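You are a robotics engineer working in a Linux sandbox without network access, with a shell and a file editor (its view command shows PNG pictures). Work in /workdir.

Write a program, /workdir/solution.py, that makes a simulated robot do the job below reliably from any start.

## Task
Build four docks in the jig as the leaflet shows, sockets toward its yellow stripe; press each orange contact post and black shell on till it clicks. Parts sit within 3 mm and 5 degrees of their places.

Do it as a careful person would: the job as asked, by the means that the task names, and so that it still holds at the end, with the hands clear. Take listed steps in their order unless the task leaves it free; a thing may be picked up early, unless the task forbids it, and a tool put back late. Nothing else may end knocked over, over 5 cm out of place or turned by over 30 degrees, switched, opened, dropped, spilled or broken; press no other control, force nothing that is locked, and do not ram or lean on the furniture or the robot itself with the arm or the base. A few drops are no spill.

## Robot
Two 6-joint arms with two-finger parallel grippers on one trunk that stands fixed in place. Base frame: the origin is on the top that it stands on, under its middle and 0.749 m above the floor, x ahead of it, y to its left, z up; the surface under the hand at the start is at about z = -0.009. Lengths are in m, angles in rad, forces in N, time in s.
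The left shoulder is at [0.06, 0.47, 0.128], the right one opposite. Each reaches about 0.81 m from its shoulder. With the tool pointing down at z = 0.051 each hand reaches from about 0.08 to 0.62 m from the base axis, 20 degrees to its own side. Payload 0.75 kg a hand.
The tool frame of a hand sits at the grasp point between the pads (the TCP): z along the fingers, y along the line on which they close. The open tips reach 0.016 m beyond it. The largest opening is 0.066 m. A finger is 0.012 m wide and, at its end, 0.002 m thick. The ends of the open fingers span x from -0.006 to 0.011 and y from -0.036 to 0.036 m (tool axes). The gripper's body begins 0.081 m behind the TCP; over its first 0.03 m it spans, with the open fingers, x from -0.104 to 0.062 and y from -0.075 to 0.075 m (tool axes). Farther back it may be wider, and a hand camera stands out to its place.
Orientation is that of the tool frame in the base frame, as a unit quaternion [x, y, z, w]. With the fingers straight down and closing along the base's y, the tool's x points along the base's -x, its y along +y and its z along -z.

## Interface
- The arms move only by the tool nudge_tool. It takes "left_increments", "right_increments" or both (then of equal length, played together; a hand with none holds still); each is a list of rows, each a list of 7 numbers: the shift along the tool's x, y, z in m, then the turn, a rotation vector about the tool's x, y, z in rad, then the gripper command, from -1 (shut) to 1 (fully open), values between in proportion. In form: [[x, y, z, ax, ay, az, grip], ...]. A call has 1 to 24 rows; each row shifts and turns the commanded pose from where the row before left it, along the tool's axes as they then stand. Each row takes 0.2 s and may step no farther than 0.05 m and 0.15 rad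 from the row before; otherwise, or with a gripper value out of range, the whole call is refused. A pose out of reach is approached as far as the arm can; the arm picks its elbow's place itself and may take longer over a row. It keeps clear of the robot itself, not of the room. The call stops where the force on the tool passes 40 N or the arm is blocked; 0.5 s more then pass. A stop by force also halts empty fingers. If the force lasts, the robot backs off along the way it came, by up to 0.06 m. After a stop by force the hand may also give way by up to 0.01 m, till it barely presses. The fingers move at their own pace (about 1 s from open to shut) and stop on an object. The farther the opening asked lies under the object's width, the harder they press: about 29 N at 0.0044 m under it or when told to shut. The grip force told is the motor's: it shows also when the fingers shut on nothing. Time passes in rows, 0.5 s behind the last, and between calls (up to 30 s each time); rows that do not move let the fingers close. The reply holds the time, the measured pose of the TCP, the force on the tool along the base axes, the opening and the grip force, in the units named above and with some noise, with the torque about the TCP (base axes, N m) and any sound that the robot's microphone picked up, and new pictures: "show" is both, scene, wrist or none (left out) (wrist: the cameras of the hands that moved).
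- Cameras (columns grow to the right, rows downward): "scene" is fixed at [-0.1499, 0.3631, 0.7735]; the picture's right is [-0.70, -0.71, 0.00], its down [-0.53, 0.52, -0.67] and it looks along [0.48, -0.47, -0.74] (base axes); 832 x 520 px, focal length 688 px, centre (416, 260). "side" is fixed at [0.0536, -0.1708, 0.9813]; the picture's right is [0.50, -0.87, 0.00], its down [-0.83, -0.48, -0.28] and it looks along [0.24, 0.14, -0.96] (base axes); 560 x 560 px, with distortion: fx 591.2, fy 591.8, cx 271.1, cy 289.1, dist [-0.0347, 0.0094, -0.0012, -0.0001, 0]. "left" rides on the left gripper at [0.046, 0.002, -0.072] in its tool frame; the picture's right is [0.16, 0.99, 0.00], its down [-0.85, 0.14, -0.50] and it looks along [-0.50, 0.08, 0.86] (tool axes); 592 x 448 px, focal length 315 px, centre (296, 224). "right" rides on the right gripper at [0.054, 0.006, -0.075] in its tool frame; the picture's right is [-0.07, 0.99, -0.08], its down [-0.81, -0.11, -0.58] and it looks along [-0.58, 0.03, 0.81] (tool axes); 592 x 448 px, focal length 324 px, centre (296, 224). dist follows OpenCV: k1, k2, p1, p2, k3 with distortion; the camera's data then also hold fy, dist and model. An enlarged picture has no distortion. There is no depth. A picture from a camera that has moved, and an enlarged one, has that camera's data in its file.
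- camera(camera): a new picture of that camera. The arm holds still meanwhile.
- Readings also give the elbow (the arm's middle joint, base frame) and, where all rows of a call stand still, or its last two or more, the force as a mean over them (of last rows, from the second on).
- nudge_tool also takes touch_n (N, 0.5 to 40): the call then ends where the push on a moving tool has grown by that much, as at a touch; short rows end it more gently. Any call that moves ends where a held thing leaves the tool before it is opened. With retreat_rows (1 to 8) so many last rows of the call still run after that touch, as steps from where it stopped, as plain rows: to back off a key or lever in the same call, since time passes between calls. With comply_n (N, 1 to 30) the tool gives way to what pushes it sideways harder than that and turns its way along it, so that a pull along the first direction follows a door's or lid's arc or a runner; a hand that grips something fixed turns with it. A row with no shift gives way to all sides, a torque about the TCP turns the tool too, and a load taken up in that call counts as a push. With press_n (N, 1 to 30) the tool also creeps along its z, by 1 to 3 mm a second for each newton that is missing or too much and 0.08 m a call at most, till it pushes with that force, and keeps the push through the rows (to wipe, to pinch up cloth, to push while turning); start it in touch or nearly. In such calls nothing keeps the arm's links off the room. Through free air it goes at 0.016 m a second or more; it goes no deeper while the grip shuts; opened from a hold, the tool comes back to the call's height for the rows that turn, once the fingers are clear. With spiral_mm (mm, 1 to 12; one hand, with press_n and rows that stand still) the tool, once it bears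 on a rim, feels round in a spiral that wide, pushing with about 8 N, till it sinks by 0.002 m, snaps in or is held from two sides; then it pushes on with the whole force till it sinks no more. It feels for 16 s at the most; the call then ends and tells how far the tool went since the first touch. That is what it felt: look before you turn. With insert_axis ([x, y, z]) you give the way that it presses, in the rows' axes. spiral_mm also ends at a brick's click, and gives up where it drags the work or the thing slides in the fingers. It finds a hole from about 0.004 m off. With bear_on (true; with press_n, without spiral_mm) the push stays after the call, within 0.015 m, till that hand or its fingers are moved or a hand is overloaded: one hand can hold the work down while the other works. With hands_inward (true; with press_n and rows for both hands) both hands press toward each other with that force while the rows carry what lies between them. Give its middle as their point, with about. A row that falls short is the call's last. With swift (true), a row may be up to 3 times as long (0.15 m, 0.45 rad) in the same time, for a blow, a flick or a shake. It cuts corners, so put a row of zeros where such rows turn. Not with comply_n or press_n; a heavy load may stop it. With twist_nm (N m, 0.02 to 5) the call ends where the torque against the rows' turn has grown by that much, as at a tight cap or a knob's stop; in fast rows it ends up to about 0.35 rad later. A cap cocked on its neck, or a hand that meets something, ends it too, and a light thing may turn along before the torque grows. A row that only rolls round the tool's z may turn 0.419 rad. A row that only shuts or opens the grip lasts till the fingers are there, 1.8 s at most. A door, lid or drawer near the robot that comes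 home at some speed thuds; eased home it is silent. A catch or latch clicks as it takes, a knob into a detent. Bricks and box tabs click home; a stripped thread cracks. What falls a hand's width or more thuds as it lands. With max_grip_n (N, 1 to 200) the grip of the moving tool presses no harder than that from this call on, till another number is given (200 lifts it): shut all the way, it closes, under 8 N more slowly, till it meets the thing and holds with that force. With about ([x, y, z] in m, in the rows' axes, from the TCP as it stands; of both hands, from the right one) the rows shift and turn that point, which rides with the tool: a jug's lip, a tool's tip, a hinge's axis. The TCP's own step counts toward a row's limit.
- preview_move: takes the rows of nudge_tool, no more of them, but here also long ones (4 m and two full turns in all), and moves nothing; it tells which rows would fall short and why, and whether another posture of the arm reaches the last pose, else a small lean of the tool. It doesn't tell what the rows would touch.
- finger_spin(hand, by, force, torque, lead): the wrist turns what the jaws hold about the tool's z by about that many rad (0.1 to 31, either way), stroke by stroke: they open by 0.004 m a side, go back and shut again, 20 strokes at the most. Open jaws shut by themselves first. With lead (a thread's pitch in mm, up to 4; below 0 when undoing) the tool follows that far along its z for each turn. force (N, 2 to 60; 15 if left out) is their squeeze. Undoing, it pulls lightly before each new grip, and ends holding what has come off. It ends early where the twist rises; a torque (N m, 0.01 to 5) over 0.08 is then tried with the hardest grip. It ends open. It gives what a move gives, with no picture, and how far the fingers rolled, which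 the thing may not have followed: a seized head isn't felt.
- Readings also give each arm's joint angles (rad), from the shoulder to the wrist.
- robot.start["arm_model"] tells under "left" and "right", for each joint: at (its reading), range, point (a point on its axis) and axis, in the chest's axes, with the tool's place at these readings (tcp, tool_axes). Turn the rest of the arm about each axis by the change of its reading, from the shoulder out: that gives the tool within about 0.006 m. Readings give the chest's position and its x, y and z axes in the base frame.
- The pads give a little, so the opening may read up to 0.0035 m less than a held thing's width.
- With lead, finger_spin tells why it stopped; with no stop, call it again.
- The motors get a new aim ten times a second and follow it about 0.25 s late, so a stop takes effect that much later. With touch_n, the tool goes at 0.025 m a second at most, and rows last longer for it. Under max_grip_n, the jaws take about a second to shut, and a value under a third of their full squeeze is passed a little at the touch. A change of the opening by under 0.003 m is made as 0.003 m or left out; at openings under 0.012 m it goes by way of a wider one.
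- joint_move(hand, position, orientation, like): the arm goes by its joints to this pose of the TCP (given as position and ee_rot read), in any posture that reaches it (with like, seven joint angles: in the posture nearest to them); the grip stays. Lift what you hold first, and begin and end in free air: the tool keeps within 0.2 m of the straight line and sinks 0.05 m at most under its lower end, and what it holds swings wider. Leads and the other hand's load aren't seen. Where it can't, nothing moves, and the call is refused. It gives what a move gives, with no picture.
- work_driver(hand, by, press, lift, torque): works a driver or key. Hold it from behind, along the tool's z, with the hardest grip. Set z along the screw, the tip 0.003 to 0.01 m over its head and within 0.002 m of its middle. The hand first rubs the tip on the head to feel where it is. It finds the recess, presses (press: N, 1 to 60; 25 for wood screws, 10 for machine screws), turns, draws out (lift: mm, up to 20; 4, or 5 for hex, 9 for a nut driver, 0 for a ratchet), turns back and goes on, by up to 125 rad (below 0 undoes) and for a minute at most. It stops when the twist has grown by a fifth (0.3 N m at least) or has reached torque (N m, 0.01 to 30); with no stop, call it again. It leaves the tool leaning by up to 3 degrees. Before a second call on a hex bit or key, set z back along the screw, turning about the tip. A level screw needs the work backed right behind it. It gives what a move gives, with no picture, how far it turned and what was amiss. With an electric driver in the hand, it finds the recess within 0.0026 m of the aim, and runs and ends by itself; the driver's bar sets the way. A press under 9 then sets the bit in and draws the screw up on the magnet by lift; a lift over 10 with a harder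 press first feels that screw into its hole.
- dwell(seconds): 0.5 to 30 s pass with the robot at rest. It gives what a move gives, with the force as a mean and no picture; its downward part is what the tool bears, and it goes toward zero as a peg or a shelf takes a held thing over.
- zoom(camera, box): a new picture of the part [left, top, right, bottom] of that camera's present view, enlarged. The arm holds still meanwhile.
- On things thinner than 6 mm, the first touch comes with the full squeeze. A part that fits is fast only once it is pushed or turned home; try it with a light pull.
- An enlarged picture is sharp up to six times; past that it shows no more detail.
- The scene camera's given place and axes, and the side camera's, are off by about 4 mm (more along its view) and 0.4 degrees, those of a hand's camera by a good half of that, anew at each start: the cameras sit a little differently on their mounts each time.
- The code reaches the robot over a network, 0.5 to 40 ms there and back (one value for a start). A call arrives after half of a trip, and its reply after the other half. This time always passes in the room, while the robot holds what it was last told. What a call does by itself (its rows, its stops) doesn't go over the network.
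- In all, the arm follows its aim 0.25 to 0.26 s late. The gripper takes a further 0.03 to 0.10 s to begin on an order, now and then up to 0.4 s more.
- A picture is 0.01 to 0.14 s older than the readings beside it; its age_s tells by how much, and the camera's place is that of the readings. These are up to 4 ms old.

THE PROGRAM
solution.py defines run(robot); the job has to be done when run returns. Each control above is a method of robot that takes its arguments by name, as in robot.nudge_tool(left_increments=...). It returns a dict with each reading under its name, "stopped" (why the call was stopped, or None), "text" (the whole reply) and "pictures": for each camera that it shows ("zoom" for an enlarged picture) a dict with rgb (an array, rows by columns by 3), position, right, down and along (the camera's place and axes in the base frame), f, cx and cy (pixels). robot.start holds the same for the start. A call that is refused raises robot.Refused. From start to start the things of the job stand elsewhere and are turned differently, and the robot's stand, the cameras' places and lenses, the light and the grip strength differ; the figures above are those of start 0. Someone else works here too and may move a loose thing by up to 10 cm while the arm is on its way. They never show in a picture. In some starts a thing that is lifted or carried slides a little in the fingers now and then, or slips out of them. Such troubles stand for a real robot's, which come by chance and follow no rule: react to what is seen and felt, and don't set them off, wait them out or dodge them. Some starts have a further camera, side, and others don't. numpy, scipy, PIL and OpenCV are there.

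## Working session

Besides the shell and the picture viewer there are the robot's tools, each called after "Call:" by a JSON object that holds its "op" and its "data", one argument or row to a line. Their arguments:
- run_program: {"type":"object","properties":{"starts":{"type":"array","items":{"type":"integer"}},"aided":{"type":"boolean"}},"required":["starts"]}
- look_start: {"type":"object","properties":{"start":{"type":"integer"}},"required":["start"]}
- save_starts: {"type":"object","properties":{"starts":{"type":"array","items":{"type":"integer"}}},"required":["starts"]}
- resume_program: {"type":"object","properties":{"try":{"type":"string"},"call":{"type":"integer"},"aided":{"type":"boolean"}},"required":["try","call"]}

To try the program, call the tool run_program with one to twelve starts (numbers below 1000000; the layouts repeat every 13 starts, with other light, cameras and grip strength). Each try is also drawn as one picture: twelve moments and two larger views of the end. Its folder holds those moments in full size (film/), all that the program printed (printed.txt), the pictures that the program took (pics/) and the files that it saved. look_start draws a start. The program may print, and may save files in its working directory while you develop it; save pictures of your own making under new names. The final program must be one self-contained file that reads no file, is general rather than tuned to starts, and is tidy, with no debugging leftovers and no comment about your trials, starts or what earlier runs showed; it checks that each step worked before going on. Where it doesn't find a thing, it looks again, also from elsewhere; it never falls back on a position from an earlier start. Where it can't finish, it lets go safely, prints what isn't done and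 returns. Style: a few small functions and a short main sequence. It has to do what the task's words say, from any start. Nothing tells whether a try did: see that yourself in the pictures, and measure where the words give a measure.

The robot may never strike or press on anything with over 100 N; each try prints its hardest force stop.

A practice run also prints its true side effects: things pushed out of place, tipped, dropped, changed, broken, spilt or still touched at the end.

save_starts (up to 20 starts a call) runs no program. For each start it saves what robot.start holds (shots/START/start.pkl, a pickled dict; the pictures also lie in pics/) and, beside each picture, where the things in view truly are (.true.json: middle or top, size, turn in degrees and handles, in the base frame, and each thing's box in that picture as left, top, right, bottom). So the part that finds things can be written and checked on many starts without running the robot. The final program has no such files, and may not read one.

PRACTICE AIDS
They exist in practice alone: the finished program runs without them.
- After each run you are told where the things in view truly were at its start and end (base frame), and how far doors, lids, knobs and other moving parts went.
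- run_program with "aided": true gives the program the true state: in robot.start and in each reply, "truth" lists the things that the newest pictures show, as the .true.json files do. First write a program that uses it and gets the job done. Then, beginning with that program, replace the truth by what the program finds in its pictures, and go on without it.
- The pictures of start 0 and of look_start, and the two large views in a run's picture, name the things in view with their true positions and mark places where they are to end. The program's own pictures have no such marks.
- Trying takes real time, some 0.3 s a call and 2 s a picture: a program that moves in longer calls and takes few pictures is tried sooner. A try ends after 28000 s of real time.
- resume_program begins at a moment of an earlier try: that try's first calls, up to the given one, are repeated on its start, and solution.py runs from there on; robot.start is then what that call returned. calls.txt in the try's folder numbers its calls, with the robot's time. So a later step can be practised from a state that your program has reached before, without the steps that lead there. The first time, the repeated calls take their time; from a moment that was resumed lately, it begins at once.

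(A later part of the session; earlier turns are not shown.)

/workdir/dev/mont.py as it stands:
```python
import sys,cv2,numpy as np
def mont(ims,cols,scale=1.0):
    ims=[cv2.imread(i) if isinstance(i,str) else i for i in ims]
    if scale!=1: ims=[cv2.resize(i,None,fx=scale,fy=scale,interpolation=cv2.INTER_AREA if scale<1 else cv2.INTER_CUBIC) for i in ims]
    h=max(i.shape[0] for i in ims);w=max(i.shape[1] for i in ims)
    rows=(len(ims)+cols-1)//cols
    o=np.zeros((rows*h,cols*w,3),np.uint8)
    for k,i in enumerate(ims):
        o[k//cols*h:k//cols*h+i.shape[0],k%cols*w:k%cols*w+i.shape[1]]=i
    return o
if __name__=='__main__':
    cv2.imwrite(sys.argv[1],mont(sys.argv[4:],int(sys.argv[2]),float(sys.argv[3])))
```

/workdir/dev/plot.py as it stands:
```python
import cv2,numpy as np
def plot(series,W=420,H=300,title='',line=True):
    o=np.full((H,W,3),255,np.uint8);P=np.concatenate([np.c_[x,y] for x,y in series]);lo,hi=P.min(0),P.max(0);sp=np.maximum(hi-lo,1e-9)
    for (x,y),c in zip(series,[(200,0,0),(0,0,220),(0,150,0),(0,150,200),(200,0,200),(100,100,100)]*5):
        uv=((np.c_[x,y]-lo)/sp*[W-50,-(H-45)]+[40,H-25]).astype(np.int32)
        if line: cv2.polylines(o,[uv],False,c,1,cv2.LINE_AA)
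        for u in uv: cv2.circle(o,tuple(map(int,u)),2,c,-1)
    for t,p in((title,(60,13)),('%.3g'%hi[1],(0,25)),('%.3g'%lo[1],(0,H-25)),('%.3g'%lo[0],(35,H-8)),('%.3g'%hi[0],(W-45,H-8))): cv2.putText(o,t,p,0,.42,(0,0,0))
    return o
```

```bash
cd /workdir; cat src/h_hand.py; cat dev/rec.py dev/mr.py dev/build.sh
```

```text
# ---------------------------------------------------------------- handling

def track(bench, view, part, reach, tilt):
    """Finds a part near where it is thought to lie, and tilted about so much from that; tells whether it is there."""
    shape, cover = part.kind.shape, bench.around(part.middle, 130, part)
    guesses = [shift(z=z) @ part.pose for z in (0, -reach / 2, reach / 2)]
    found, score = view.find(shape, guesses, reach, (5, 5, 5, tilt, tilt, 0.15), cover, 2)
    there = score > 0.65 and len(view.edges(shape, found, cover)[0]) > 0.6 * len(view.edges(shape, found, ())[0])
    if there:
        part.pose = found
    return there


def track_held(bench, view, part, hand):
    """Finds a part in the fingers, where it mostly stays put, or else slides along them or swings; tells whether it is there."""
    shape, cover = part.kind.shape, bench.around(part.middle, 130, part)

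    def fitted(slide, swing):
        guess = hand @ turn(y=swing * DEG) @ shift(z=slide) @ inv(hand) @ part.pose
        found, score = view.fit(shape, guess, 1.2, (0.04, 0.5, 2, 0.005, 0.02, 0.02), cover, hand)
        return found, score - 0.03 * bool(slide or swing)
    best = fitted(0, 0)
    if best[1] < 0.92:
        best = best_of(itertools.starmap(fitted, itertools.product((0, -3, -6, 3), (0, -10, 10, -20, 20))))
    if best[1] < 0.72:
        found, score = view.find(shape, [best[0]], 5, (3, 3, 3, 0.1, 0.1, 0.1), cover, 1)
        best = best_of([best, (found, score - 0.07)])
    part.pose = best[0]
    return best[1] > 0.6


def sight_nest(bench, arm, view, nest, cover=()):
    """Corrects the arm, and a picture that it took of a nest, by where the jig shows in it."""
    cover = [*cover, *bench.around(bench.nests[nest][:3, 3], 120)]
    site, score = view.find(bench.jig, [shift(z=z) for z in (0, -3, 3)], 6, (5, 5, 5, 0.004, 0.004, 0.02), cover, 2)
    if score < 0.5:
        raise Trouble("the jig is not where it was")
    arm.trim, view.camera = inv(site) @ arm.trim, inv(site) @ view.camera
    view.cover = [(shape, inv(site) @ place) for shape, place in view.cover]


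def bedded(frame, kind):
    """A part's pose, made level and set at the height of its seat."""
    return shift(*frame[:2, 3], kind.seats[0][2, 3]) @ turn(z=yaw_of(frame))


class Hold:
    """A part on its way in a hand."""

    def __init__(self, bench, move):
        self.bench, self.move, self.arm, self.part = bench, move, move.arm, move.part
        self.origin, self.goal, self.held = move.part.pose, move.goal, inv(move.grip.hand)

    def pick(self):
        """Takes the part, steering by the camera."""
        bench, arm, part, grip = self.bench, self.arm, self.part, self.move.grip
        clear = max(4, apply(self.held, part.kind.shape.corners)[:, 2].max())
        bench.travel(arm, arm.eased(part.pose @ grip.hand @ shift(z=clear + 22)))
        arm.grip(self.move.opening)
        for above, slack in ((clear + 4, (0.9, 0.9, 2)), (0, (0.9, 0.9, 0.9))):
            if not track(bench, arm.look(part.corners, 12), part, 8, 0.004):
                raise Trouble(f"a {part.kind.name} is not where it was")
            arm.go(part.pose @ grip.hand @ shift(z=above + 0.7), pace=4)
            if (inv(part.pose @ grip.hand) @ arm.hand)[2, 3] < above + 6:
                arm.settle(part.pose @ grip.hand @ shift(z=above), (*slack, 0.025, 0.025, 0.025))
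        if norm((arm.hand - part.pose @ grip.hand)[:3, 3]) > 3:
            raise Trouble(f"the fingers did not get round a {part.kind.name}")
        for force in (7, 200):
            arm.grip(0, force)
            if abs(arm.width - grip.width) > 2 + 0.15 * grip.width:
                arm.grip(self.move.opening)
                raise Trouble(f"a {part.kind.name} was not gripped")
        self.origin, self.held = part.pose, inv(arm.hand) @ part.pose
        self.held = shift(y=-apply(self.held, grip.hand[:3, 3])[1]) @ self.held
        bench.loose.remove(part)
        arm.lift(arm.hand[2, 3] + 12)
        self.see()

    def see(self):
        """Measures how the part sits in the fingers; gives the picture, which shows the goal too if that is near."""
        arm, part = self.arm, self.part
        part.pose = arm.hand @ self.held
        goal = self.goal if norm((self.goal - part.pose)[:2, 3]) < 20 else part.pose
        view = arm.look(np.r_[part.corners, apply(goal, part.kind.shape.corners)], 25)
        if not (arm.holding and track_held(self.bench, view, part, arm.hand)):
            raise Trouble(f"a {part.kind.name} has slipped")
        self.held = inv(arm.hand) @ part.pose
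        return view

    def over(self, height):
        """The hand's pose with the part so far above its goal."""
        return shift(z=height) @ self.goal @ inv(self.held)

    def carry(self, height):
        hanging = max(hand[2, 3] - apply(hand @ self.held, self.part.kind.shape.corners)[:, 2].min() for hand in (self.arm.hand, self.over(0)))
        self.bench.travel(self.arm, self.arm.eased(self.over(height)), hanging, self.part.kind.shape.radius)

    def let_go(self):
        arm = self.arm
        arm.push(0)
        self.part.pose = arm.hand @ self.held
        arm.grip(self.move.grip.width + RELEASE)
        self.bench.loose.append(self.part)
        arm.lift(self.part.corners[:, 2].max() + 18)

    def set_down(self):
        """Lowers the part at its goal till it bears on something, and lets it go."""
        arm = self.arm
        self.carry(12)
        with contextlib.suppress(Trouble):
            self.see()
        arm.settle(self.over(8), (2, 2, 2, 0.015, 0.015, 0.04), self.held)
        for depth in (3, 6, 9):
            arm.go(self.over(-depth), pace=2, learn=False)
            if (arm.hand - self.over(-depth))[2, 3] > 2.5:
                break
        self.let_go()

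    def miss(self, nest):
        """Looks at the part and at what it goes on; gives how far it is from its seat."""
        bench, kind = self.bench, self.part.kind
        view = self.see()
        sight_nest(bench, self.arm, view, nest, [(kind.shape, self.part.pose)])
        self.part.pose = self.arm.hand @ self.held
        if bench.docks[nest]:
            base = bench.docks[nest][kind.on]
            cover = [(kind.shape, self.part.pose), *bench.around(base.middle, 110, base)]
            found, score = view.fit(base.kind.shape, base.pose, 1.5, (1, 1, 0.2, 0.004, 0.004, 0.02), cover)
            if score > 0.6:
                base.pose = bedded(found, base.kind)
            self.goal = base.pose @ inv(bench.nests[nest] @ base.kind.seats[0]) @ self.move.goal
        return between(self.goal, self.part.pose)

    def line_up(self, nest, height, aim):
        slack = np.array([aim, aim, 1.2, 0.02, 0.02, 0.012])
        self.arm.go(self.over(height), pace=4)
        for _ in range(6):
            if (abs(self.miss(nest) - (0, 0, height, 0, 0, 0)) < slack * (1, 1, 1.5, 1.5, 1.5, 1.5)).all():
                break
            self.arm.settle(self.over(height), slack, self.held)

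    def press(self, hardest):
        """Bears down harder and harder till the part clicks or the fingers slide."""
        arm, height = self.arm, self.arm.hand[2, 3]
        for force in range(6, hardest + 1, 3):
            if not arm.clicked and arm.hand[2, 3] > height - 4:
                arm.push(force)

    def press_on_top(self):
        """Presses a part that stands in its seat home with the shut fingers."""
        arm, shape = self.arm, self.part.kind.shape
        top = pose(self.over(0)[:3, :3], apply(self.goal, shape.pieces[0][-1].mean(0)))
        arm.grip(0)
        arm.go(shift(z=9) @ top, pace=4)
        arm.settle(shift(z=9) @ top, (0.5, 0.5, 2, 0.03, 0.03, 0.03))
        arm.go(shift(z=-3) @ top, pace=2, learn=False)
        self.press(30)
        arm.push(0)
        arm.lift(top[2, 3] + 20)
        if not arm.clicked:
            raise Trouble(f"a {self.part.kind.name} did not click")

    def seat(self, nest):
        """Brings the part into its seat, presses it home if it is one that clicks, and lets it go."""
        arm, kind = self.arm, self.part.kind
        top = max([kind.lead, *(part.corners[:, 2].max() - self.goal[2, 3] for part in self.bench.docks[nest])])
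        self.carry(top + 10)
        self.miss(nest)
        arm.clicked = False
        if top > kind.lead + 10:
            self.line_up(nest, top - 10, 1.0)
        for _ in range(7):
            self.line_up(nest, kind.lead + 2.2, kind.aim)
            arm.go(self.over(-2), pace=2, learn=False)
            if self.miss(nest)[2] < min(0.7 * kind.lead - 0.8, 4) or arm.clicked:
                break
        else:
            raise Trouble(f"a {kind.name} does not go into its seat")
        if kind.clicks:
            self.press(21)
        self.let_go()
        if kind.clicks and not arm.clicked:
            self.press_on_top()


# ---------------------------------------------------------------- the job

def in_seat(bench, part, nest):
    """Whether a part lies flat in its place in a nest."""
    offs = min((part.corners - apply(bench.nests[nest] @ seat, part.kind.shape.corners) for seat in part.kind.seats), key=norm)
    return norm(offs.mean(0)[:2]) < 2.6 and -4 < offs[:, 2].max() < min(2.8, 0.6 * part.kind.lead)


def inspect(bench, arm, part, nest):
    """Checks by the camera that a part that was let go is in its seat."""
    view = arm.look(part.corners, 60 - part.kind.shape.radius)
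    sight_nest(bench, arm, view, nest)
    if not (track(bench, view, part, 3, 0.03) and in_seat(bench, part, nest)):
        raise Trouble(f"a {part.kind.name} is not in its seat")


def choose(bench, kind, nest):
    """Plans the next move, after a close look at the part that it takes and at what lies beside that."""
    for look_closely in (True, False):
        if not any(part.kind is kind for part in bench.loose):
            survey(bench, [kind])
        parts = [part for part in bench.loose if part.kind is kind]
        if not parts:
            raise Trouble(f"no {kind.name} was found")
        move = plan(bench, [part for part in parts if bench.floor(part.middle) == 0] or parts, nest)
        if look_closely:
            scan(bench, move.arm, move.part.middle, 200, 35 + kind.shape.radius)
    return move


def recover(bench, hold):
    """Puts back what is still held, lifts the hand clear and finds the part again."""
    arm, part = hold.arm, hold.part
    if arm.holding:
        hold.goal = hold.origin
        with contextlib.suppress(Trouble):
            hold.set_down()
    place = arm.hand[:3, 3]
    if part in bench.loose:
        bench.loose.remove(part)
    withdraw(arm)
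    scan(bench, arm, place, 250, 120)
    survey(bench, [part.kind])


def withdraw(arm):
    """Frees the fingers and lifts them clear."""
    arm.grip(min(66, max(arm.opening, arm.width + RELEASE * arm.holding)))
    arm.lift(max(55, arm.hand[2, 3] + 10))
    arm.jump(arm.chain.hand(arm.angles))


def add_part(bench, kind, nest):
    """One move toward having a part of this kind in a nest."""
    hold = Hold(bench, choose(bench, kind, nest))
    arm, part = hold.arm, hold.part
    try:
        if in_seat(bench, part, nest) and not kind.clicks:
            bench.travel(arm, hold.over(35))
        else:
            hold.pick()
            if not in_seat(bench, Part(kind, hold.goal), nest):
                return hold.set_down()
            hold.seat(nest)
        if not kind.clicks:
            inspect(bench, arm, part, nest)
    except Trouble as trouble:
        print(f"Nest {nest + 1}: {trouble}; trying again.")
        return recover(bench, hold)
    part.pose = bedded(hold.goal if kind.clicks else part.pose, kind)
    bench.loose.remove(part)
    bench.docks[nest].append(part)


def build_dock(bench, nest):
    dock = bench.docks[nest]
    for _ in range(20):
        if len(dock) < len(bench.kinds):
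            add_part(bench, bench.kinds[len(dock)], nest)


def run(robot):
    bench = Bench(robot)
    survey(bench, bench.kinds, yaws=(0,))
    work(bench)


def work(bench):
    middle = inv(bench.arms[0].base)
    for nest in [0, *sorted((1, 2, 3), key=lambda nest: -abs((middle @ bench.nests[nest])[1, 3]))]:
        build_dock(bench, nest)
    bench.park()
    print([len(dock) for dock in bench.docks])


# ================================================================ DEV
import pickle, time, traceback
np.set_printoptions(precision=2, suppress=True, linewidth=220)
class Recorder:
    def __init__(s, robot):
        s.robot = robot; s.start = robot.start; s.Refused = robot.Refused; s.log = []; s.real = 0
    def __getattr__(s, name):
        def call(**kw):
            t = time.time()
            try: r = getattr(s.robot, name)(**kw)
            except s.Refused as e:
                note('REFUSED', name, e); s.log.append((name, kw, dict(refused=str(e)))); raise
            s.real += time.time() - t
            k = dict(r); k['pictures'] = {c: {a: b for a, b in p.items() if a != 'rgb'} for c, p in r.get('pictures', {}).items()}
            s.log.append((name, kw, k)); return r
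        return call
REC = None; NOTES = None; DATA = []
def note(*a):
    print('[%d]' % len(REC.log), *[('%.2f' % x) if isinstance(x, (float, np.floating)) else x for x in a], file=NOTES, flush=True)
def pp(T):
    return '(%.1f %.1f %.1f | %.1f %.1f %.1f)' % (*T[:3, 3], *Rotation.from_matrix(T[:3, :3]).as_euler('xyz', degrees=True))
def dd(d): return np.r_[d[:3], d[3:] / DEG]
_follow = Arm.follow
def follow(s, path, *a, **k):
    q0, lag, fr = s.angles, s.lag.copy(), s.friction.copy()
    _follow(s, path, *a, **k)
    DATA.append(dict(k='follow', n=len(REC.log), h=s.name, q0=q0, goal=path[-1], prev=([q0] + list(path))[-2], q=s.angles, aim=s.aim, lag=lag, fr=fr, rows=len(path), lev=s.chain.levers(s.angles)))
Arm.follow = follow
_main = globals().get('run')
def run(robot):
    global REC, NOTES
    REC = Recorder(robot); NOTES = NOTES or open('notes.txt', 'w'); t = time.time()
    try: (globals().get('main') or _main)(REC)
    except Exception: print(traceback.format_exc()[-1500:])
    finally:
        if type(robot).__name__ != 'Replay': pickle.dump(dict(start=robot.start, log=REC.log, data=DATA), open('rec.pkl', 'wb'))
_view_of = Arm.view_of
def view_of(s, p):
    v = _view_of(s, p); v.n = len(REC.log); v.arm = s.name; v.width = s.width
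    if p is not s.lens: DATA.append(dict(k='view', n=v.n, h=s.name, cam=v.camera, hand=s.hand, w=s.width, grey=s.grey))
    return v
Arm.view_of = view_of
_identify = identify
def identify(bench, arm, kind, place):
    r = _identify(bench, arm, kind, place)
    DATA.append(dict(k='identify', n=len(REC.log), kind=kind.name, place=place, scale=bench.scale, grey=arm.grey, res=LAST[0], ok=r is not None, parts=[(p.kind.name, p.pose) for p in bench.parts]))
    note('  identify', kind.name, pp(LAST[0][0]), LAST[0][1], 'ok' if r else 'NO'); return r
LAST = [None]; _find = View.find
def find(s, *a, **k):
    LAST[0] = _find(s, *a, **k); return LAST[0]
View.find = find
import os, resource
class _P(pickle.Pickler):
    def persistent_id(s, o):
        if o is REC: return 'robot'
        if isinstance(o, Kind): return 'kind ' + o.name
        if isinstance(o, type) and o.__name__ in ('Arm', 'Chain', 'Part', 'Shape', 'Bench'): return o.__name__
def checkpoint(bench, tag='', **extra):
    with open('state_%d.pkl' % len(REC.log), 'wb') as f:
        pickle.dump(bench.scale, f); _P(f).dump((dict(arms=bench.arms, loose=bench.loose, docks=bench.docks, busy=bench.busy), extra))
    note('CHECKPOINT', tag)
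def restore(path=None):
    f = open(path or open('/workdir/dev/resume.txt').read().strip(), 'rb'); scale = pickle.load(f)
    g = globals(); keep = g['Arm'], g['calibrate']; g['Arm'] = lambda *a: None; g['calibrate'] = lambda a: scale
    kinds = kinds_of_parts(scale)
    class U(pickle.Unpickler):
        def persistent_load(s, k):
            return REC if k == 'robot' else keep[0] if k == 'Arm' else [x for x in kinds if x.name == k[5:]][0] if k.startswith('kind ') else g[k]
    d, extra = U(f).load(); arms = list(d['arms']); g['Arm'] = lambda *a: arms.pop(0)
    b = Bench(REC); g['Arm'], g['calibrate'] = keep; b.__dict__.update(d); b.kinds = kinds
    for a in b.arms:
        if a.name + '_width' in REC.start:
            old = a.hand; a.read(REC.start); note('restored', a.name, dd(between(old, a.hand)))
    return b, extra
def tracker(fn, held):
    def call(bench, view, part, *a):
        guess = part.pose; FITS.clear(); r = fn(bench, view, part, *a)
        if held: LAST[0] = [x for x in FITS if x[0] is part.pose][0]
        DATA.append(dict(k='track', n=view.n, kind=part.kind.name, guess=guess, scale=bench.scale, res=LAST[0], cam=view.camera, args=(a[:2], held), parts=[(p.kind.name, p.pose) for p in bench.parts if p is not part and norm(p.middle - part.middle) < 130]))
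        if not QUIET or not r: note('  held' if held else '  track', part.kind.name, pp(LAST[0][0]), LAST[0][1], 'moved', ds(between(guess, LAST[0][0])))
        SC.append(LAST[0][1]); return r
    return call
track, track_held = tracker(track, None), tracker(track_held, True)
import collections
FITS = collections.deque(maxlen=200); _fit = View.fit
def fit(s, *a, **k):
    FITS.append(_fit(s, *a, **k)); return FITS[-1]
View.fit = fit
QUIET = False; SC = []
def ds(d): return '[%.2f %.2f %.2f|%.1f %.1f %.1f]' % tuple(dd(d))
def fz(arm): return 'F(%.0f %.0f %.0f)' % tuple(arm.reply[arm.name + '_wrist_force'])
_sight_nest = sight_nest
def sight_nest(bench, arm, view, nest, cover=()):
    cam = view.camera
    try: _sight_nest(bench, arm, view, nest, cover)
    finally:
        SC.append(LAST[0][1]); DATA.append(dict(k='track', n=view.n, kind='jig', res=LAST[0], cam=cam))
        if not QUIET: note('  jig', pp(LAST[0][0]), LAST[0][1])
_miss = Hold.miss
def miss(s, nest):
    global QUIET
    QUIET = True; SC.clear(); h = s.held
    try: r = _miss(s, nest)
    finally: QUIET = False
    N = s.bench.nests[nest]
    note('  miss', ds(r), 'sc', *SC, 'goal', ds(between(s.move.goal, s.goal)), 'trim', ds(between(N, s.arm.trim @ N)), 'slid %.1f' % norm((h - s.held)[:3, 3]), fz(s.arm))
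    DATA.append(dict(k='miss', n=len(REC.log), kind=s.part.kind.name, miss=r, h=s.arm.name, hand=s.arm.hand, q=s.arm.angles)); return r
Hold.miss = miss
_push = Arm.push
def push(s, force):
    H = s.hand; _push(s, force); note('  push', force, fz(s), ds(between(H, s.hand)), s.reply.get('heard') or '')
Arm.push = push
_plan = plan
def plan(bench, parts, nest):
    t = time.process_time(); m = _plan(bench, parts, nest)
    note('PLAN', m.part.kind.name, nest, m.cost, m.arm.name, pp(m.part.pose), 'grip', pp(m.grip.hand), 'to', pp(m.goal), 'spare %.0f' % (m.opening - m.grip.width), 'cpu %.1f' % (time.process_time() - t), 'lag', (m.arm.lag * 1e3).round()); return m
_add_part = add_part
def add_part(bench, kind, nest):
    checkpoint(bench, '%s nest %d %s' % (kind.name, nest, [sum(p.kind is k for p in bench.parts) for k in bench.kinds]))
    if os.path.exists('/workdir/dev/STOP'): raise RuntimeError('stop file')
    TRIES.append((kind.name, nest))
    if TRIES.count(TRIES[-1]) > 5: raise RuntimeError('too many tries')
    return _add_part(bench, kind, nest)
TRIES = []
_inspect = inspect
def inspect(bench, arm, part, nest):
    try: _inspect(bench, arm, part, nest)
    finally:
        d = min((between(bench.nests[nest] @ s, LAST[0][0]) for s in part.kind.seats), key=lambda d: norm(d[3:]))
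        DATA.append(dict(k='inspect', n=len(REC.log), kind=part.kind.name, off=d, score=LAST[0][1])); note('  inspect', ds(d))
_settle = Arm.settle
def settle(s, goal, slack, point=np.eye(4)):
    n = len(REC.log); _settle(s, goal, slack, point)
    DATA.append(dict(k='settle', n=len(REC.log), steps=len(REC.log) - n, slack=slack, miss=between(s.hand @ point, goal @ point), q=s.angles))
Arm.settle = settle
_grip = Arm.grip
def grip(s, opening, force=200):
    _grip(s, opening, force); note('  grip %.1f got %.1f' % (opening, s.width), pp(s.hand))
Arm.grip = grip
_print = print
def print(*a, **k):
    if 'file' not in k and NOTES: _print('[%d] PRINT' % len(REC.log), *a, file=NOTES, flush=True)
    _print(*a, **k)
def main(robot):
    work(restore()[0])
#!/bin/bash
# usage: build.sh [dev files...]
cd /workdir; cat src/*.py > solution.py
for f in "$@"; do cat dev/$f.py >> solution.py; done
python -c "import ast;ast.parse(open('/workdir/solution.py').read())"; wc -l solution.py
```

```bash
cd /workdir/dev; grep -H PRINT ../runs/022_start*/notes.txt | cut -c1-170; cat n.sh; cat off.py | head -120; ls
```

```text
../runs/022_start10/notes.txt:[754] PRINT Nest 3: a plate does not go into its seat; trying again.
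../runs/022_start10/notes.txt:[853] PRINT Nest 3: a ring is not where it was; trying again.
../runs/022_start10/notes.txt:[873] PRINT Nest 3: a ring is not where it was; trying again.
../runs/022_start10/notes.txt:[918] PRINT Nest 3: a ring is not in its seat; trying again.
../runs/022_start10/notes.txt:[1105] PRINT Nest 3: the right arm stopped: stopped in row 3 (right hand): the force on the tool passed its limit at 40 N (the readings are 
../runs/022_start10/notes.txt:[1440] PRINT [5, 5, 5, 5]
../runs/022_start10/notes.txt:[1440] PRINT calls 1440 real 3218 in robot 2861 cpu 340 MB [295, 295]
../runs/022_start11/notes.txt:[282] PRINT Nest 1: a post has slipped; trying again.
../runs/022_start11/notes.txt:[1247] PRINT [5, 5, 5, 5]
../runs/022_start11/notes.txt:[1247] PRINT calls 1247 real 2703 in robot 2426 cpu 258 MB [248, 248]
../runs/022_start12/notes.txt:[416] PRINT Nest 4: a ring is not where it was; trying again.
../runs/022_start12/notes.txt:[436] PRINT Nest 4: a ring is not where it was; trying again.
../runs/022_start12/notes.txt:[458] PRINT Nest 4: a ring is not where it was; trying again.
../runs/022_start12/notes.txt:[480] PRINT Nest 4: a ring is not where it was; trying again.
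../runs/022_start12/notes.txt:[500] PRINT Nest 4: a ring is not where it was; trying again.
../runs/022_start12/notes.txt:[512] PRINT Traceback (most recent call last):
../runs/022_start12/notes.txt:[512] PRINT calls 512 real 1078 in robot 940 cpu 124 MB [253, 253]
../runs/022_start4/notes.txt:[267] PRINT Nest 1: a ring is not in its seat; trying again.
../runs/022_start4/notes.txt:[747] PRINT Nest 3: a ring is not where it was; trying again.
../runs/022_start4/notes.txt:[1013] PRINT Nest 2: the right arm stopped: stopped in row 7 (right hand): the force on the tool passed its limit at 50 N (the readings are f
../runs/022_start4/notes.txt:[1176] PRINT [5, 5, 5, 5]
../runs/022_start4/notes.txt:[1176] PRINT calls 1176 real 2633 in robot 2407 cpu 215 MB [259, 259]
../runs/022_start6/notes.txt:[290] PRINT Nest 1: a ring is not in its seat; trying again.
../runs/022_start6/notes.txt:[473] PRINT Traceback (most recent call last):
../runs/022_start6/notes.txt:[473] PRINT calls 473 real 1026 in robot 888 cpu 120 MB [233, 233]
../runs/022_start7/notes.txt:[380] PRINT Nest 2: the left arm stopped: stopped in row 2 (left hand): the force on the tool passed its limit at 40 N (the readings are from
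../runs/022_start7/notes.txt:[1074] PRINT Nest 3: the fingers did not get round a post; trying again.
../runs/022_start7/notes.txt:[1243] PRINT [5, 5, 5, 5]
../runs/022_start7/notes.txt:[1243] PRINT calls 1243 real 2811 in robot 2498 cpu 290 MB [253, 253]
../runs/022_start8/notes.txt:[656] PRINT Nest 3: the right arm stopped: out of reach; trying again.
../runs/022_start8/notes.txt:[669] PRINT Nest 3: the right arm stopped: out of reach; trying again.
../runs/022_start8/notes.txt:[682] PRINT Nest 3: the right arm stopped: out of reach; trying again.
../runs/022_start8/notes.txt:[695] PRINT Nest 3: the right arm stopped: out of reach; trying again.
../runs/022_start8/notes.txt:[703] PRINT Traceback (most recent call last):
../runs/022_start8/notes.txt:[703] PRINT calls 703 real 1560 in robot 1362 cpu 181 MB [228, 228]
../runs/022_start9/notes.txt:[212] PRINT Nest 1: a ring is not in its seat; trying again.
../runs/022_start9/notes.txt:[435] PRINT Nest 4: a ring is not in its seat; trying again.
../runs/022_start9/notes.txt:[908] PRINT Nest 2: a ring is not where it was; trying again.
../runs/022_start9/notes.txt:[1121] PRINT Traceback (most recent call last):
../runs/022_start9/notes.txt:[1121] PRINT calls 1121 real 2582 in robot 2320 cpu 236 MB [233, 233]
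#!/bin/bash
# n.sh RUN from to
awk -F'[][]' -v a=$2 -v b=$3 '$2>=a && $2<=b' /workdir/runs/$1/notes.txt | grep -v -E "${4:-identify}" | sed -e 's/ trim \[[^]]*\]//' -e 's/cpu.*//' -e 's/ goal \[[^]]*\]//' -e 's/moved.*//' -e 's/  */ /g' | cut -c1-175
import pickle,glob,sys,time,os,functools
sys.path.insert(0,'/workdir/dev')
from mont import mont
from plot import plot
for f in sorted(glob.glob('/workdir/src/*.py')): exec(compile(open(f).read(),f,'exec'))
np.set_printoptions(precision=2,suppress=True,linewidth=220)
def pp(T): return '(%.1f %.1f %.1f | %.1f %.1f %.1f)' % (*T[:3, 3], *Rotation.from_matrix(T[:3, :3]).as_euler('xyz', degrees=True))
def dd(d): return np.r_[d[:3], d[3:] / DEG]
class Run:
    def __init__(s,d):
        s.dir=d;s.name=d.split('/')[-1].replace('_start','/');D=pickle.load(open(d+'/rec.pkl','rb'));s.start,s.log,s.data=D['start'],D['log'],D['data']
        s.views={x['n']:x for x in s.data if x['k']=='view'}
        s.scale=([x['scale'] for x in s.data if 'scale' in x]+[1])[0]
        s.files=dict(zip([i+1 for i,l in enumerate(s.log) if l[2].get('pictures')],sorted((f for f in glob.glob(d+'/pics/*.png') if '/000_' not in f),key=lambda f:int(f.split('/')[-1].split('_')[0]))))
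    def of(s,k): return [x for x in s.data if x['k']==k]
    def picture(s,n):
        (c,p),=s.log[n-1][2]['pictures'].items();f=s.files[n]
        return dict(p,rgb=cv2.imread(f)[...,::-1].copy())
    def view(s,n):
        x=s.views[n];v=View(s.picture(n),x['cam'],[(finger_shape(x['w']+2.5),x['hand'])]);v.grey=x['grey'];return v
def runs(pat): return [Run(os.path.dirname(f)) for f in sorted(glob.glob('/workdir/runs/%s/rec.pkl'%pat))]
def draw(v,items,sc=1,crop=False,text='',cover=()):
    o=cv2.resize((255*(v.rgb[...,::-1]/255.)**.7).astype('uint8'),None,fx=sc,fy=sc,interpolation=cv2.INTER_CUBIC if sc>1 else cv2.INTER_AREA);U=[]
    for (S,T),c in zip(items,[(255,0,255),(0,255,255),(255,255,0),(0,0,255),(0,255,0)]*9):
        uv=(v.edges(S,T,[*cover,*[i for i in items if i[0] is not S and i[0].radius<100]])[1]+.5)*sc-.5;U.append(uv)
        for a,b in uv: cv2.circle(o,(int(a*16),int(b*16)),8,c,-1,cv2.LINE_AA,4)
    if crop:
        uv=np.concatenate(U);a=np.maximum(uv.min(0)-15,0).astype(int);b=(uv.max(0)+15).astype(int);o=o[a[1]:b[1],a[0]:b[0]].copy()
    for i,t in enumerate(text.split('\n')): cv2.putText(o,t,(2,12+13*i),0,.42,(0,0,0),3);cv2.putText(o,t,(2,12+13*i),0,.42,(255,255,255))
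    return o
def show(ims,cols,sc=1,f='/tmp/a.png'): cv2.imwrite(f,mont(ims,cols,sc))
def resid(v,S,T,cover=(),R=None):
    eye=v.camera[:3,3];pts,px,nr,w=v.edges(S,T,cover);k=v.per_mm(apply(T,S.middle));R=R or max(3,.4*k)
    off,cnt=v.steps(px,nr,R);L=cnt*np.exp(-.5*(off/(R/3))**2);W=L.sum(1);m=(L*off).sum(1)/(W+1e-9);w=w*W/(W+.25)
    loc=apply(inv(v.camera),pts);pull=np.c_[nr,-(nr*loc[:,:2]).sum(1)/loc[:,2]]*v.focal/loc[:,2:]@v.camera[:3,:3].T
    return pts,np.c_[pull,np.cross(pts-T[:3,3],pull)],m,w*(3/R)**2
def bundle(build,par,free,obs,its=5,step=1.,doubt=(10,10,10,.1,.1,.1),reach=.6,**kw):
    """obs: [view, pose, scale, cover]"""
    from scipy.spatial import cKDTree
    par=dict(par);p0=dict(par);T0=[o[1] for o in obs]
    for it in range(its):
        ed=lambda p:np.concatenate([edges_of(np.array(x)) for x in build(**p)])[:,:2]
        E=ed(par);cnt=np.maximum(1,(norm(E[:,1]-E[:,0],axis=1)/step).round().astype(int));al=np.concatenate([(np.arange(c)+.5)/c for c in cnt])[:,None]
        def pts(E): E=np.repeat(E,cnt,0);return E[:,0]+al*(E[:,1]-E[:,0])
        P=pts(E);dP=np.array([(pts(ed({**par,k:par[k]+1e-3}))-P)/1e-3 for k in free]);tree=cKDTree(P)
        A=np.eye(len(free))*2.;B=np.array([p0[k]-par[k] for k in free])*.5;sc=[];rs=[]
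        for o,t0 in zip(obs,T0):
            v,T,s,cov=o;S=Shape(build(**par),s,step,**kw);T,x=v.fit(S,T,reach,doubt,cov);o[1]=T;sc.append(x)
            X,J,m,w=resid(v,S,T,cov);i=tree.query(apply(inv(T),X)/s)[1];rs.append(np.sqrt((w*m*m).sum()/w.sum()))
            Pr=np.diag(np.array(doubt,float)**-2)*4
            Jp=np.einsum('nk,pnk->np',J[:,:3]@T[:3,:3],dP[:,i])*s;Hi=inv(J.T@(J*w[:,None])+Pr);C=Jp.T@(J*w[:,None])
            A+=Jp.T@(Jp*w[:,None])-C@Hi@C.T;B+=Jp.T@(w*m)-C@Hi@(J.T@(w*m)+Pr@between(T,t0))
        for k,x in zip(free,np.linalg.solve(A,B)): par[k]+=x
    print(', '.join('%s=%.2f(%.2f)'%(k,par[k],e) for k,e in zip(free,np.sqrt(np.diag(inv(A))))),'score',np.mean(sc).round(3),'rms',np.mean(rs).round(3))
    return par
class FakeRobot:
    Refused=KeyError
    def __init__(s,start): s.start=start
def load(path):
    f=open(path,'rb');scale=pickle.load(f);g=globals();keep=g['Arm'],g['calibrate'];kinds=kinds_of_parts(scale)
    class U(pickle.Unpickler):
        def persistent_load(s,k): return None if k=='robot' else [x for x in kinds if x.name==k[5:]][0] if k.startswith('kind ') else g[k]
    d,extra=U(f).load();arms=list(d['arms']);g['Arm']=lambda *a:arms.pop(0);g['calibrate']=lambda a:scale
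    b=Bench(None);g['Arm'],g['calibrate']=keep;b.__dict__.update(d);b.kinds=kinds;return b
def states(run): return sorted(glob.glob('/workdir/runs/%s/state_*.pkl'%run),key=lambda f:int(f.split('_')[-1][:-4]))
b5.py
build.sh
ck.sh
crop.py
e.py
ed.py
g10.py
g2.py
g3.py
g4.py
g5.py
g6.py
g7.py
g8.py
g9.py
g_plate.py
ids.py
j1.py
j2.py
j3.py
j4.py
j5.py
j6.py
j7.py
j8.py
j9.py
k1.py
k2.py
k3.py
k4.py
k5.py
kin.py
kindata.pkl
lg.py
m1.py
m2.py
m3.py
m4.py
m5.py
m6.py
m7.py
mont.py
mr.py
n.sh
o1.py
o2.py
off.py
pl.py
plot.py
probe_head.py
q.py
q2.py
q3.py
q4.py
q5.py
q6.py
q7.py
q8.py
q9.py
qj.py
rec.py
resume.txt
s1.py
s2.py
s3.py
s4.py
s5.py
s6.py
see.py
sl.py
st.py
t1.py
t2.py
t3.py
vis0.py
```

```bash
cd /workdir/dev; ./n.sh 022_start12 400 440 NOTHING; echo; ./n.sh 022_start10 835 920 NOTHING; cat see.py crop.py
```

```text
[401] miss [0.60 -0.08 16.21|-0.3 0.1 -0.3] sc 0.92 0.85 slid 0.1 F(0 3 -3)
[403] miss [-0.34 -0.07 -1.19|-0.0 -0.1 -0.1] sc 0.93 0.89 slid 0.1 F(-1 0 5)
[404] push 0 F(1 0 1) [-0.07 0.10 0.01|0.0 0.0 -0.0] 
[405] grip 21.8 got 22.2 (109.6 -8.6 8.4 | 0.2 -7.8 89.9)
[407] jig (-0.2 0.2 0.2 | -0.1 -0.0 -0.1) 0.96
[407] track board (109.4 0.1 4.5 | 0.1 0.3 0.1) 0.89 
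[407] inspect [-0.74 0.07 -1.06|0.1 0.3 0.1]
[407] CHECKPOINT ring nest 3 [4, 4, 4, 4, 4]
[407] PLAN ring 3 4.72 right (-22.2 90.3 -10.0 | 0.0 0.0 6.1) grip (0.0 0.0 3.1 | 0.0 0.0 60.0) to (110.2 11.1 7.0 | 0.0 0.0 30.0) spare 14 
[411] identify ring (-22.8 91.3 -12.4 | 12.2 1.6 29.9) 0.99 ok
[412] identify plate (22.0 28.1 -28.3 | 40.7 29.3 -0.2) 0.72 NO
[412] PLAN ring 3 6.34 right (-22.8 91.3 -12.4 | 12.2 1.6 29.9) grip (0.0 0.0 3.7 | 0.0 8.0 150.0) to (110.2 11.1 7.0 | 0.0 0.0 -60.0) spare 14 
[415] grip 33.0 got 32.8 (-22.6 86.6 17.8 | -9.8 0.4 179.1)
[416] track ring (-22.7 92.0 -11.8 | 12.2 1.7 26.2) 0.63 
[416] PRINT Nest 4: a ring is not where it was; trying again.
[417] grip 33.0 got 32.8 (-22.6 86.6 17.8 | -9.8 0.4 179.1)
[423] identify post (52.6 73.4 -9.5 | 89.6 -1.2 -87.3) 0.93 ok
[424] identify ring (-23.0 91.5 -13.3 | 13.1 1.0 29.9) 1.00 ok
[425] identify ring (-78.0 101.2 -14.2 | 0.4 0.4 4.5) 0.96 ok
[426] identify board (-35.8 159.2 -8.2 | -0.3 -0.4 0.0) 0.95 ok
[427] identify board (35.9 159.3 -8.3 | -0.2 0.0 0.0) 0.96 ok
[428] identify plate (5.1 72.3 -9.7 | -2.6 -16.2 -89.0) 0.48 NO
[428] CHECKPOINT ring nest 3 [4, 4, 4, 4, 4]
[428] PLAN ring 3 6.18 right (-22.9 91.3 -12.2 | 13.1 1.0 29.9) grip (0.0 0.0 3.7 | 0.0 8.0 150.0) to (110.2 11.1 7.0 | 0.0 0.0 -60.0) spare 14 
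[431] identify ring (-21.9 91.3 -11.7 | 12.1 0.1 0.6) 1.00 ok
[431] PLAN ring 3 5.35 right (-21.9 91.3 -11.7 | 12.1 0.1 0.6) grip (0.0 0.0 3.1 | 0.0 0.0 0.0) to (110.2 11.1 7.0 | 0.0 0.0 90.0) spare 14 
[435] grip 33.0 got 32.8 (-21.5 85.4 17.5 | 12.4 0.2 0.5)
[436] track ring (-24.9 90.3 -5.7 | 12.0 0.1 1.0) 0.62 
[436] PRINT Nest 4: a ring is not where it was; trying again.
[437] grip 33.0 got 32.8 (-21.5 85.4 17.5 | 12.4 0.2 0.5)

[835] miss [-0.08 0.83 16.26|-0.0 -0.1 -0.1] sc 0.95 0.94 slid 0.1 F(0 -2 1)
[837] miss [-0.02 0.00 15.93|-0.1 -0.1 -0.0] sc 0.95 0.93 slid 0.2 F(1 -2 0)
[839] miss [-0.00 -0.24 0.35|0.2 -0.2 0.1] sc 0.97 0.83 slid 0.1 F(-1 1 3)
[840] push 0 F(0 4 -2) [0.30 -0.58 -0.23|0.2 -0.0 -0.1] 
[841] grip 20.9 got 21.3 (34.7 -8.3 9.2 | -0.8 -9.0 89.7)
[843] jig (0.0 0.3 -0.3 | 0.0 -0.1 -0.2) 0.97
[843] track board (34.1 0.2 4.5 | -0.1 0.0 -0.1) 0.96 
[843] inspect [-0.45 0.23 -0.78|-0.1 0.0 -0.1]
[843] CHECKPOINT ring nest 2 [4, 4, 4, 4, 4]
[843] PLAN ring 2 7.04 left (-120.7 75.1 -13.5 | 0.0 -0.0 -3.8) grip (0.0 0.0 3.0 | 0.0 0.0 30.0) to (34.5 10.4 6.6 | 0.0 0.0 60.0) spare 9 
[848] identify ring (-121.0 77.7 -16.5 | 13.3 4.5 -0.2) 0.99 ok
[848] PLAN ring 2 7.92 left (-64.5 85.5 -11.5 | 13.3 1.2 61.1) grip (0.0 0.0 3.5 | 0.0 -8.0 -60.0) to (34.5 10.4 6.6 | 0.0 0.0 150.0) spare 14 
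[852] grip 31.9 got 32.0 (-62.3 83.2 16.5 | 5.5 4.4 1.1)
[853] track ring (-65.0 86.0 -9.4 | 13.3 1.2 57.9) 0.57 
[853] PRINT Nest 3: a ring is not where it was; trying again.
[854] grip 32.0 got 32.0 (-62.3 83.2 16.5 | 5.5 4.4 1.1)
[861] identify post (12.6 88.0 -9.3 | 90.3 -0.2 -56.2) 0.97 ok
[862] identify ring (-63.1 87.7 -15.2 | 14.1 2.6 -27.9) 0.95 ok
[863] identify ring (-120.8 75.5 -14.0 | -0.0 0.2 5.7) 0.99 ok
[863] CHECKPOINT ring nest 2 [4, 4, 4, 4, 4]
[863] PLAN ring 2 6.13 left (-120.6 75.4 -13.5 | -0.0 0.0 5.7) grip (0.0 0.0 3.0 | 0.0 0.0 60.0) to (34.5 10.4 6.6 | 0.0 0.0 30.0) spare 14 
[866] identify ring (-119.1 78.3 -16.6 | 19.6 -12.1 -6.1) 0.98 ok
[866] PLAN ring 2 7.53 left (-63.0 86.7 -11.3 | 14.1 2.6 -27.9) grip (0.0 0.0 3.0 | 0.0 0.0 180.0) to (34.5 10.4 6.6 | 0.0 0.0 -90.0) spare 14 
[870] grip 31.9 got 32.0 (-65.4 80.7 15.3 | -13.9 -2.8 152.5)
[871] track ring (-60.6 83.9 -5.7 | 14.0 2.6 -25.8) 0.66 
[873] track ring (-59.9 83.9 -5.5 | 13.9 2.6 -26.9) 0.60 
[873] PRINT Nest 3: a ring is not where it was; trying again.
[874] grip 32.0 got 32.0 (-61.5 81.9 6.0 | -14.1 -2.6 154.4)
[881] identify post (12.5 87.9 -9.4 | 90.3 -0.3 -56.2) 0.97 ok
[882] identify ring (-63.5 84.6 -10.2 | -0.1 0.1 -1.2) 0.96 ok
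[883] identify ring (-120.9 75.4 -13.9 | 0.1 0.2 6.4) 0.99 ok
[883] CHECKPOINT ring nest 2 [4, 4, 4, 4, 4]
[883] PLAN ring 2 6.13 left (-120.8 75.4 -13.5 | 0.0 0.0 6.4) grip (0.0 0.0 3.0 | 0.0 0.0 60.0) to (34.5 10.4 6.6 | 0.0 0.0 30.0) spare 14 
[886] identify ring (-120.7 77.5 -16.7 | 12.7 -3.8 -1.2) 0.98 ok
[886] PLAN ring 2 6.26 left (-63.5 84.6 -10.2 | -0.0 0.0 -1.2) grip (0.0 0.0 3.0 | 0.0 0.0 30.0) to (34.5 10.4 6.6 | 0.0 0.0 60.0) spare 14 
[890] grip 31.9 got 32.0 (-63.5 84.3 18.9 | 0.1 -0.1 28.9)
[891] track ring (-64.2 85.1 -9.9 | -0.0 0.0 -1.5) 0.98 
[893] track ring (-64.1 85.2 -10.0 | -0.1 -0.0 -2.0) 0.99 
[896] grip 0.0 got 16.1 (-63.2 85.6 -8.1 | -0.2 -0.1 28.1)
[897] grip 0.0 got 15.6 (-63.6 86.2 -8.1 | -0.0 -0.1 28.3)
[899] held ring (-64.3 85.9 1.0 | 0.5 -0.8 -2.0) 0.89 
[904] miss [1.63 -0.11 25.07|-0.2 -0.1 -0.0] sc 0.87 0.99 slid 0.1 F(0 -3 3)
[906] miss [-0.87 -0.63 12.44|-0.2 0.3 -0.0] sc 0.89 0.94 slid 0.1 F(3 -9 0)
[912] miss [0.21 -0.51 12.76|-0.4 0.5 0.1] sc 0.88 0.94 slid 0.1 F(-3 7 -1)
[914] miss [-0.37 -1.39 -5.75|-18.8 0.0 -0.1] sc 0.93 0.85 slid 4.9 F(1 -4 2)
[915] push 0 F(2 -6 2) [0.00 0.00 0.00|0.0 0.0 0.0] 
[916] grip 23.9 got 23.6 (33.6 11.7 7.5 | 0.0 0.2 90.2)
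[918] jig (-0.2 -0.0 -0.1 | -0.1 -0.0 0.0) 0.99
[918] track ring (34.2 8.6 1.3 | -9.1 14.9 62.4) 0.82 
[918] inspect [-0.36 -1.78 -5.30|-17.4 -0.8 3.6]
[918] PRINT Nest 3: a ring is not in its seat; trying again.
[919] grip 23.9 got 23.6 (32.3 11.5 27.5 | 0.2 0.1 90.2)
from off import *
r=runs(sys.argv[1])[0];K={k.name:k.shape for k in kinds_of_parts(r.scale)};K['jig']=jig_shape(r.scale);ims=[]
sc=float(os.environ.get('SC',.7))
for n in map(int,sys.argv[2:]):
    v=r.view(abs(n));it=[(K[d['kind']],v.camera@inv(d.get('cam',v.camera))@d['res'][0]) for d in r.of('track')+r.of('identify') if d['n']==abs(n)]
    ims.append(draw(v,it if n>0 else [],sc,text=str(n)))
show(ims,min(len(ims),int(2.9/sc)))
from off import *
# crop.py RUN kind cols n...
r=runs(sys.argv[1])[0];K={k.name:k.shape for k in kinds_of_parts(r.scale)};ims=[];W=int(os.environ.get('W',330))
for n in map(int,sys.argv[4:]):
    v=r.view(n);d=[d for d in r.of('track')+r.of('identify') if d['n']==n and d['kind']==sys.argv[2]][0]
    S=K[d['kind']];T=v.camera@inv(d.get('cam',v.camera))@d['res'][0];c=apply(T,S.middle);R=(S.radius+3)*v.per_mm(c);sc=W/2/R
    o=draw(v,[(S,T)],sc);o=np.pad(o,((W,W),(W,W),(0,0)));u=(v.pixels(c)*sc).astype(int)+W//2;o=o[u[1]:u[1]+W,u[0]:u[0]+W].copy()
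    cv2.putText(o,'%d %.2f'%(n,d['res'][1]),(2,12),0,.42,(255,255,0));ims.append(o);print(n,pp(inv(r.views[n]['hand'])@T),pp(r.views[n]['hand']))
show(ims,int(sys.argv[3]))
```

```bash
cd /workdir/dev; W=300 python crop.py 022_start12 ring 4 411 416 424 436 && cp /tmp/a.png /tmp/b.png && W=300 python crop.py 022_start10 ring 4 848 853 862 866 912 914 918 882 && python -c "
import cv2,numpy as np
cv2.imwrite('/tmp/a.png',np.vstack([cv2.imread('/tmp/b.png'),cv2.imread('/tmp/a.png')]))"
```

```text
411 (-18.1 -0.0 -111.2 | 8.0 0.4 -59.9) (-16.7 103.5 99.5 | 3.1 -3.0 89.7)
416 (0.4 -0.3 -30.1 | 3.6 6.5 -153.5) (-22.6 86.6 17.8 | -9.8 0.4 179.1)
424 (-5.0 1.2 -160.4 | 9.5 -0.5 -60.2) (-13.0 89.8 146.9 | 3.1 -2.4 90.0)
436 (-3.3 -0.1 -23.7 | -0.4 0.0 0.5) (-21.5 85.4 17.5 | 12.4 0.2 0.5)
848 (-2.7 -5.0 -110.3 | 13.0 4.7 -90.2) (-126.3 79.9 93.9 | -0.2 -0.3 90.0)
853 (-0.6 0.3 -26.2 | 6.6 3.4 56.7) (-62.3 83.2 16.5 | 5.5 4.4 1.1)
862 (10.9 -4.0 -158.3 | 14.0 2.8 -117.8) (-67.7 76.8 143.1 | -0.2 0.0 89.9)
866 (-2.7 -6.4 -110.4 | 19.4 -11.9 -96.1) (-126.0 80.5 93.8 | -0.2 -0.2 90.1)
912 (-1.1 0.1 -2.6 | 0.4 -0.1 -30.2) (34.6 11.7 22.3 | 0.2 0.7 90.3)
914 (-2.8 0.4 -7.1 | -9.5 16.2 -31.5) (34.0 11.8 7.7 | -0.0 0.2 90.1)
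918 (-2.8 -2.0 -26.1 | -9.3 14.7 -27.8) (32.1 11.5 27.3 | 0.2 0.2 90.2)
882 (9.1 -3.2 -152.9 | 0.1 0.1 -91.0) (-66.8 76.0 142.7 | 0.0 0.2 89.8)
```

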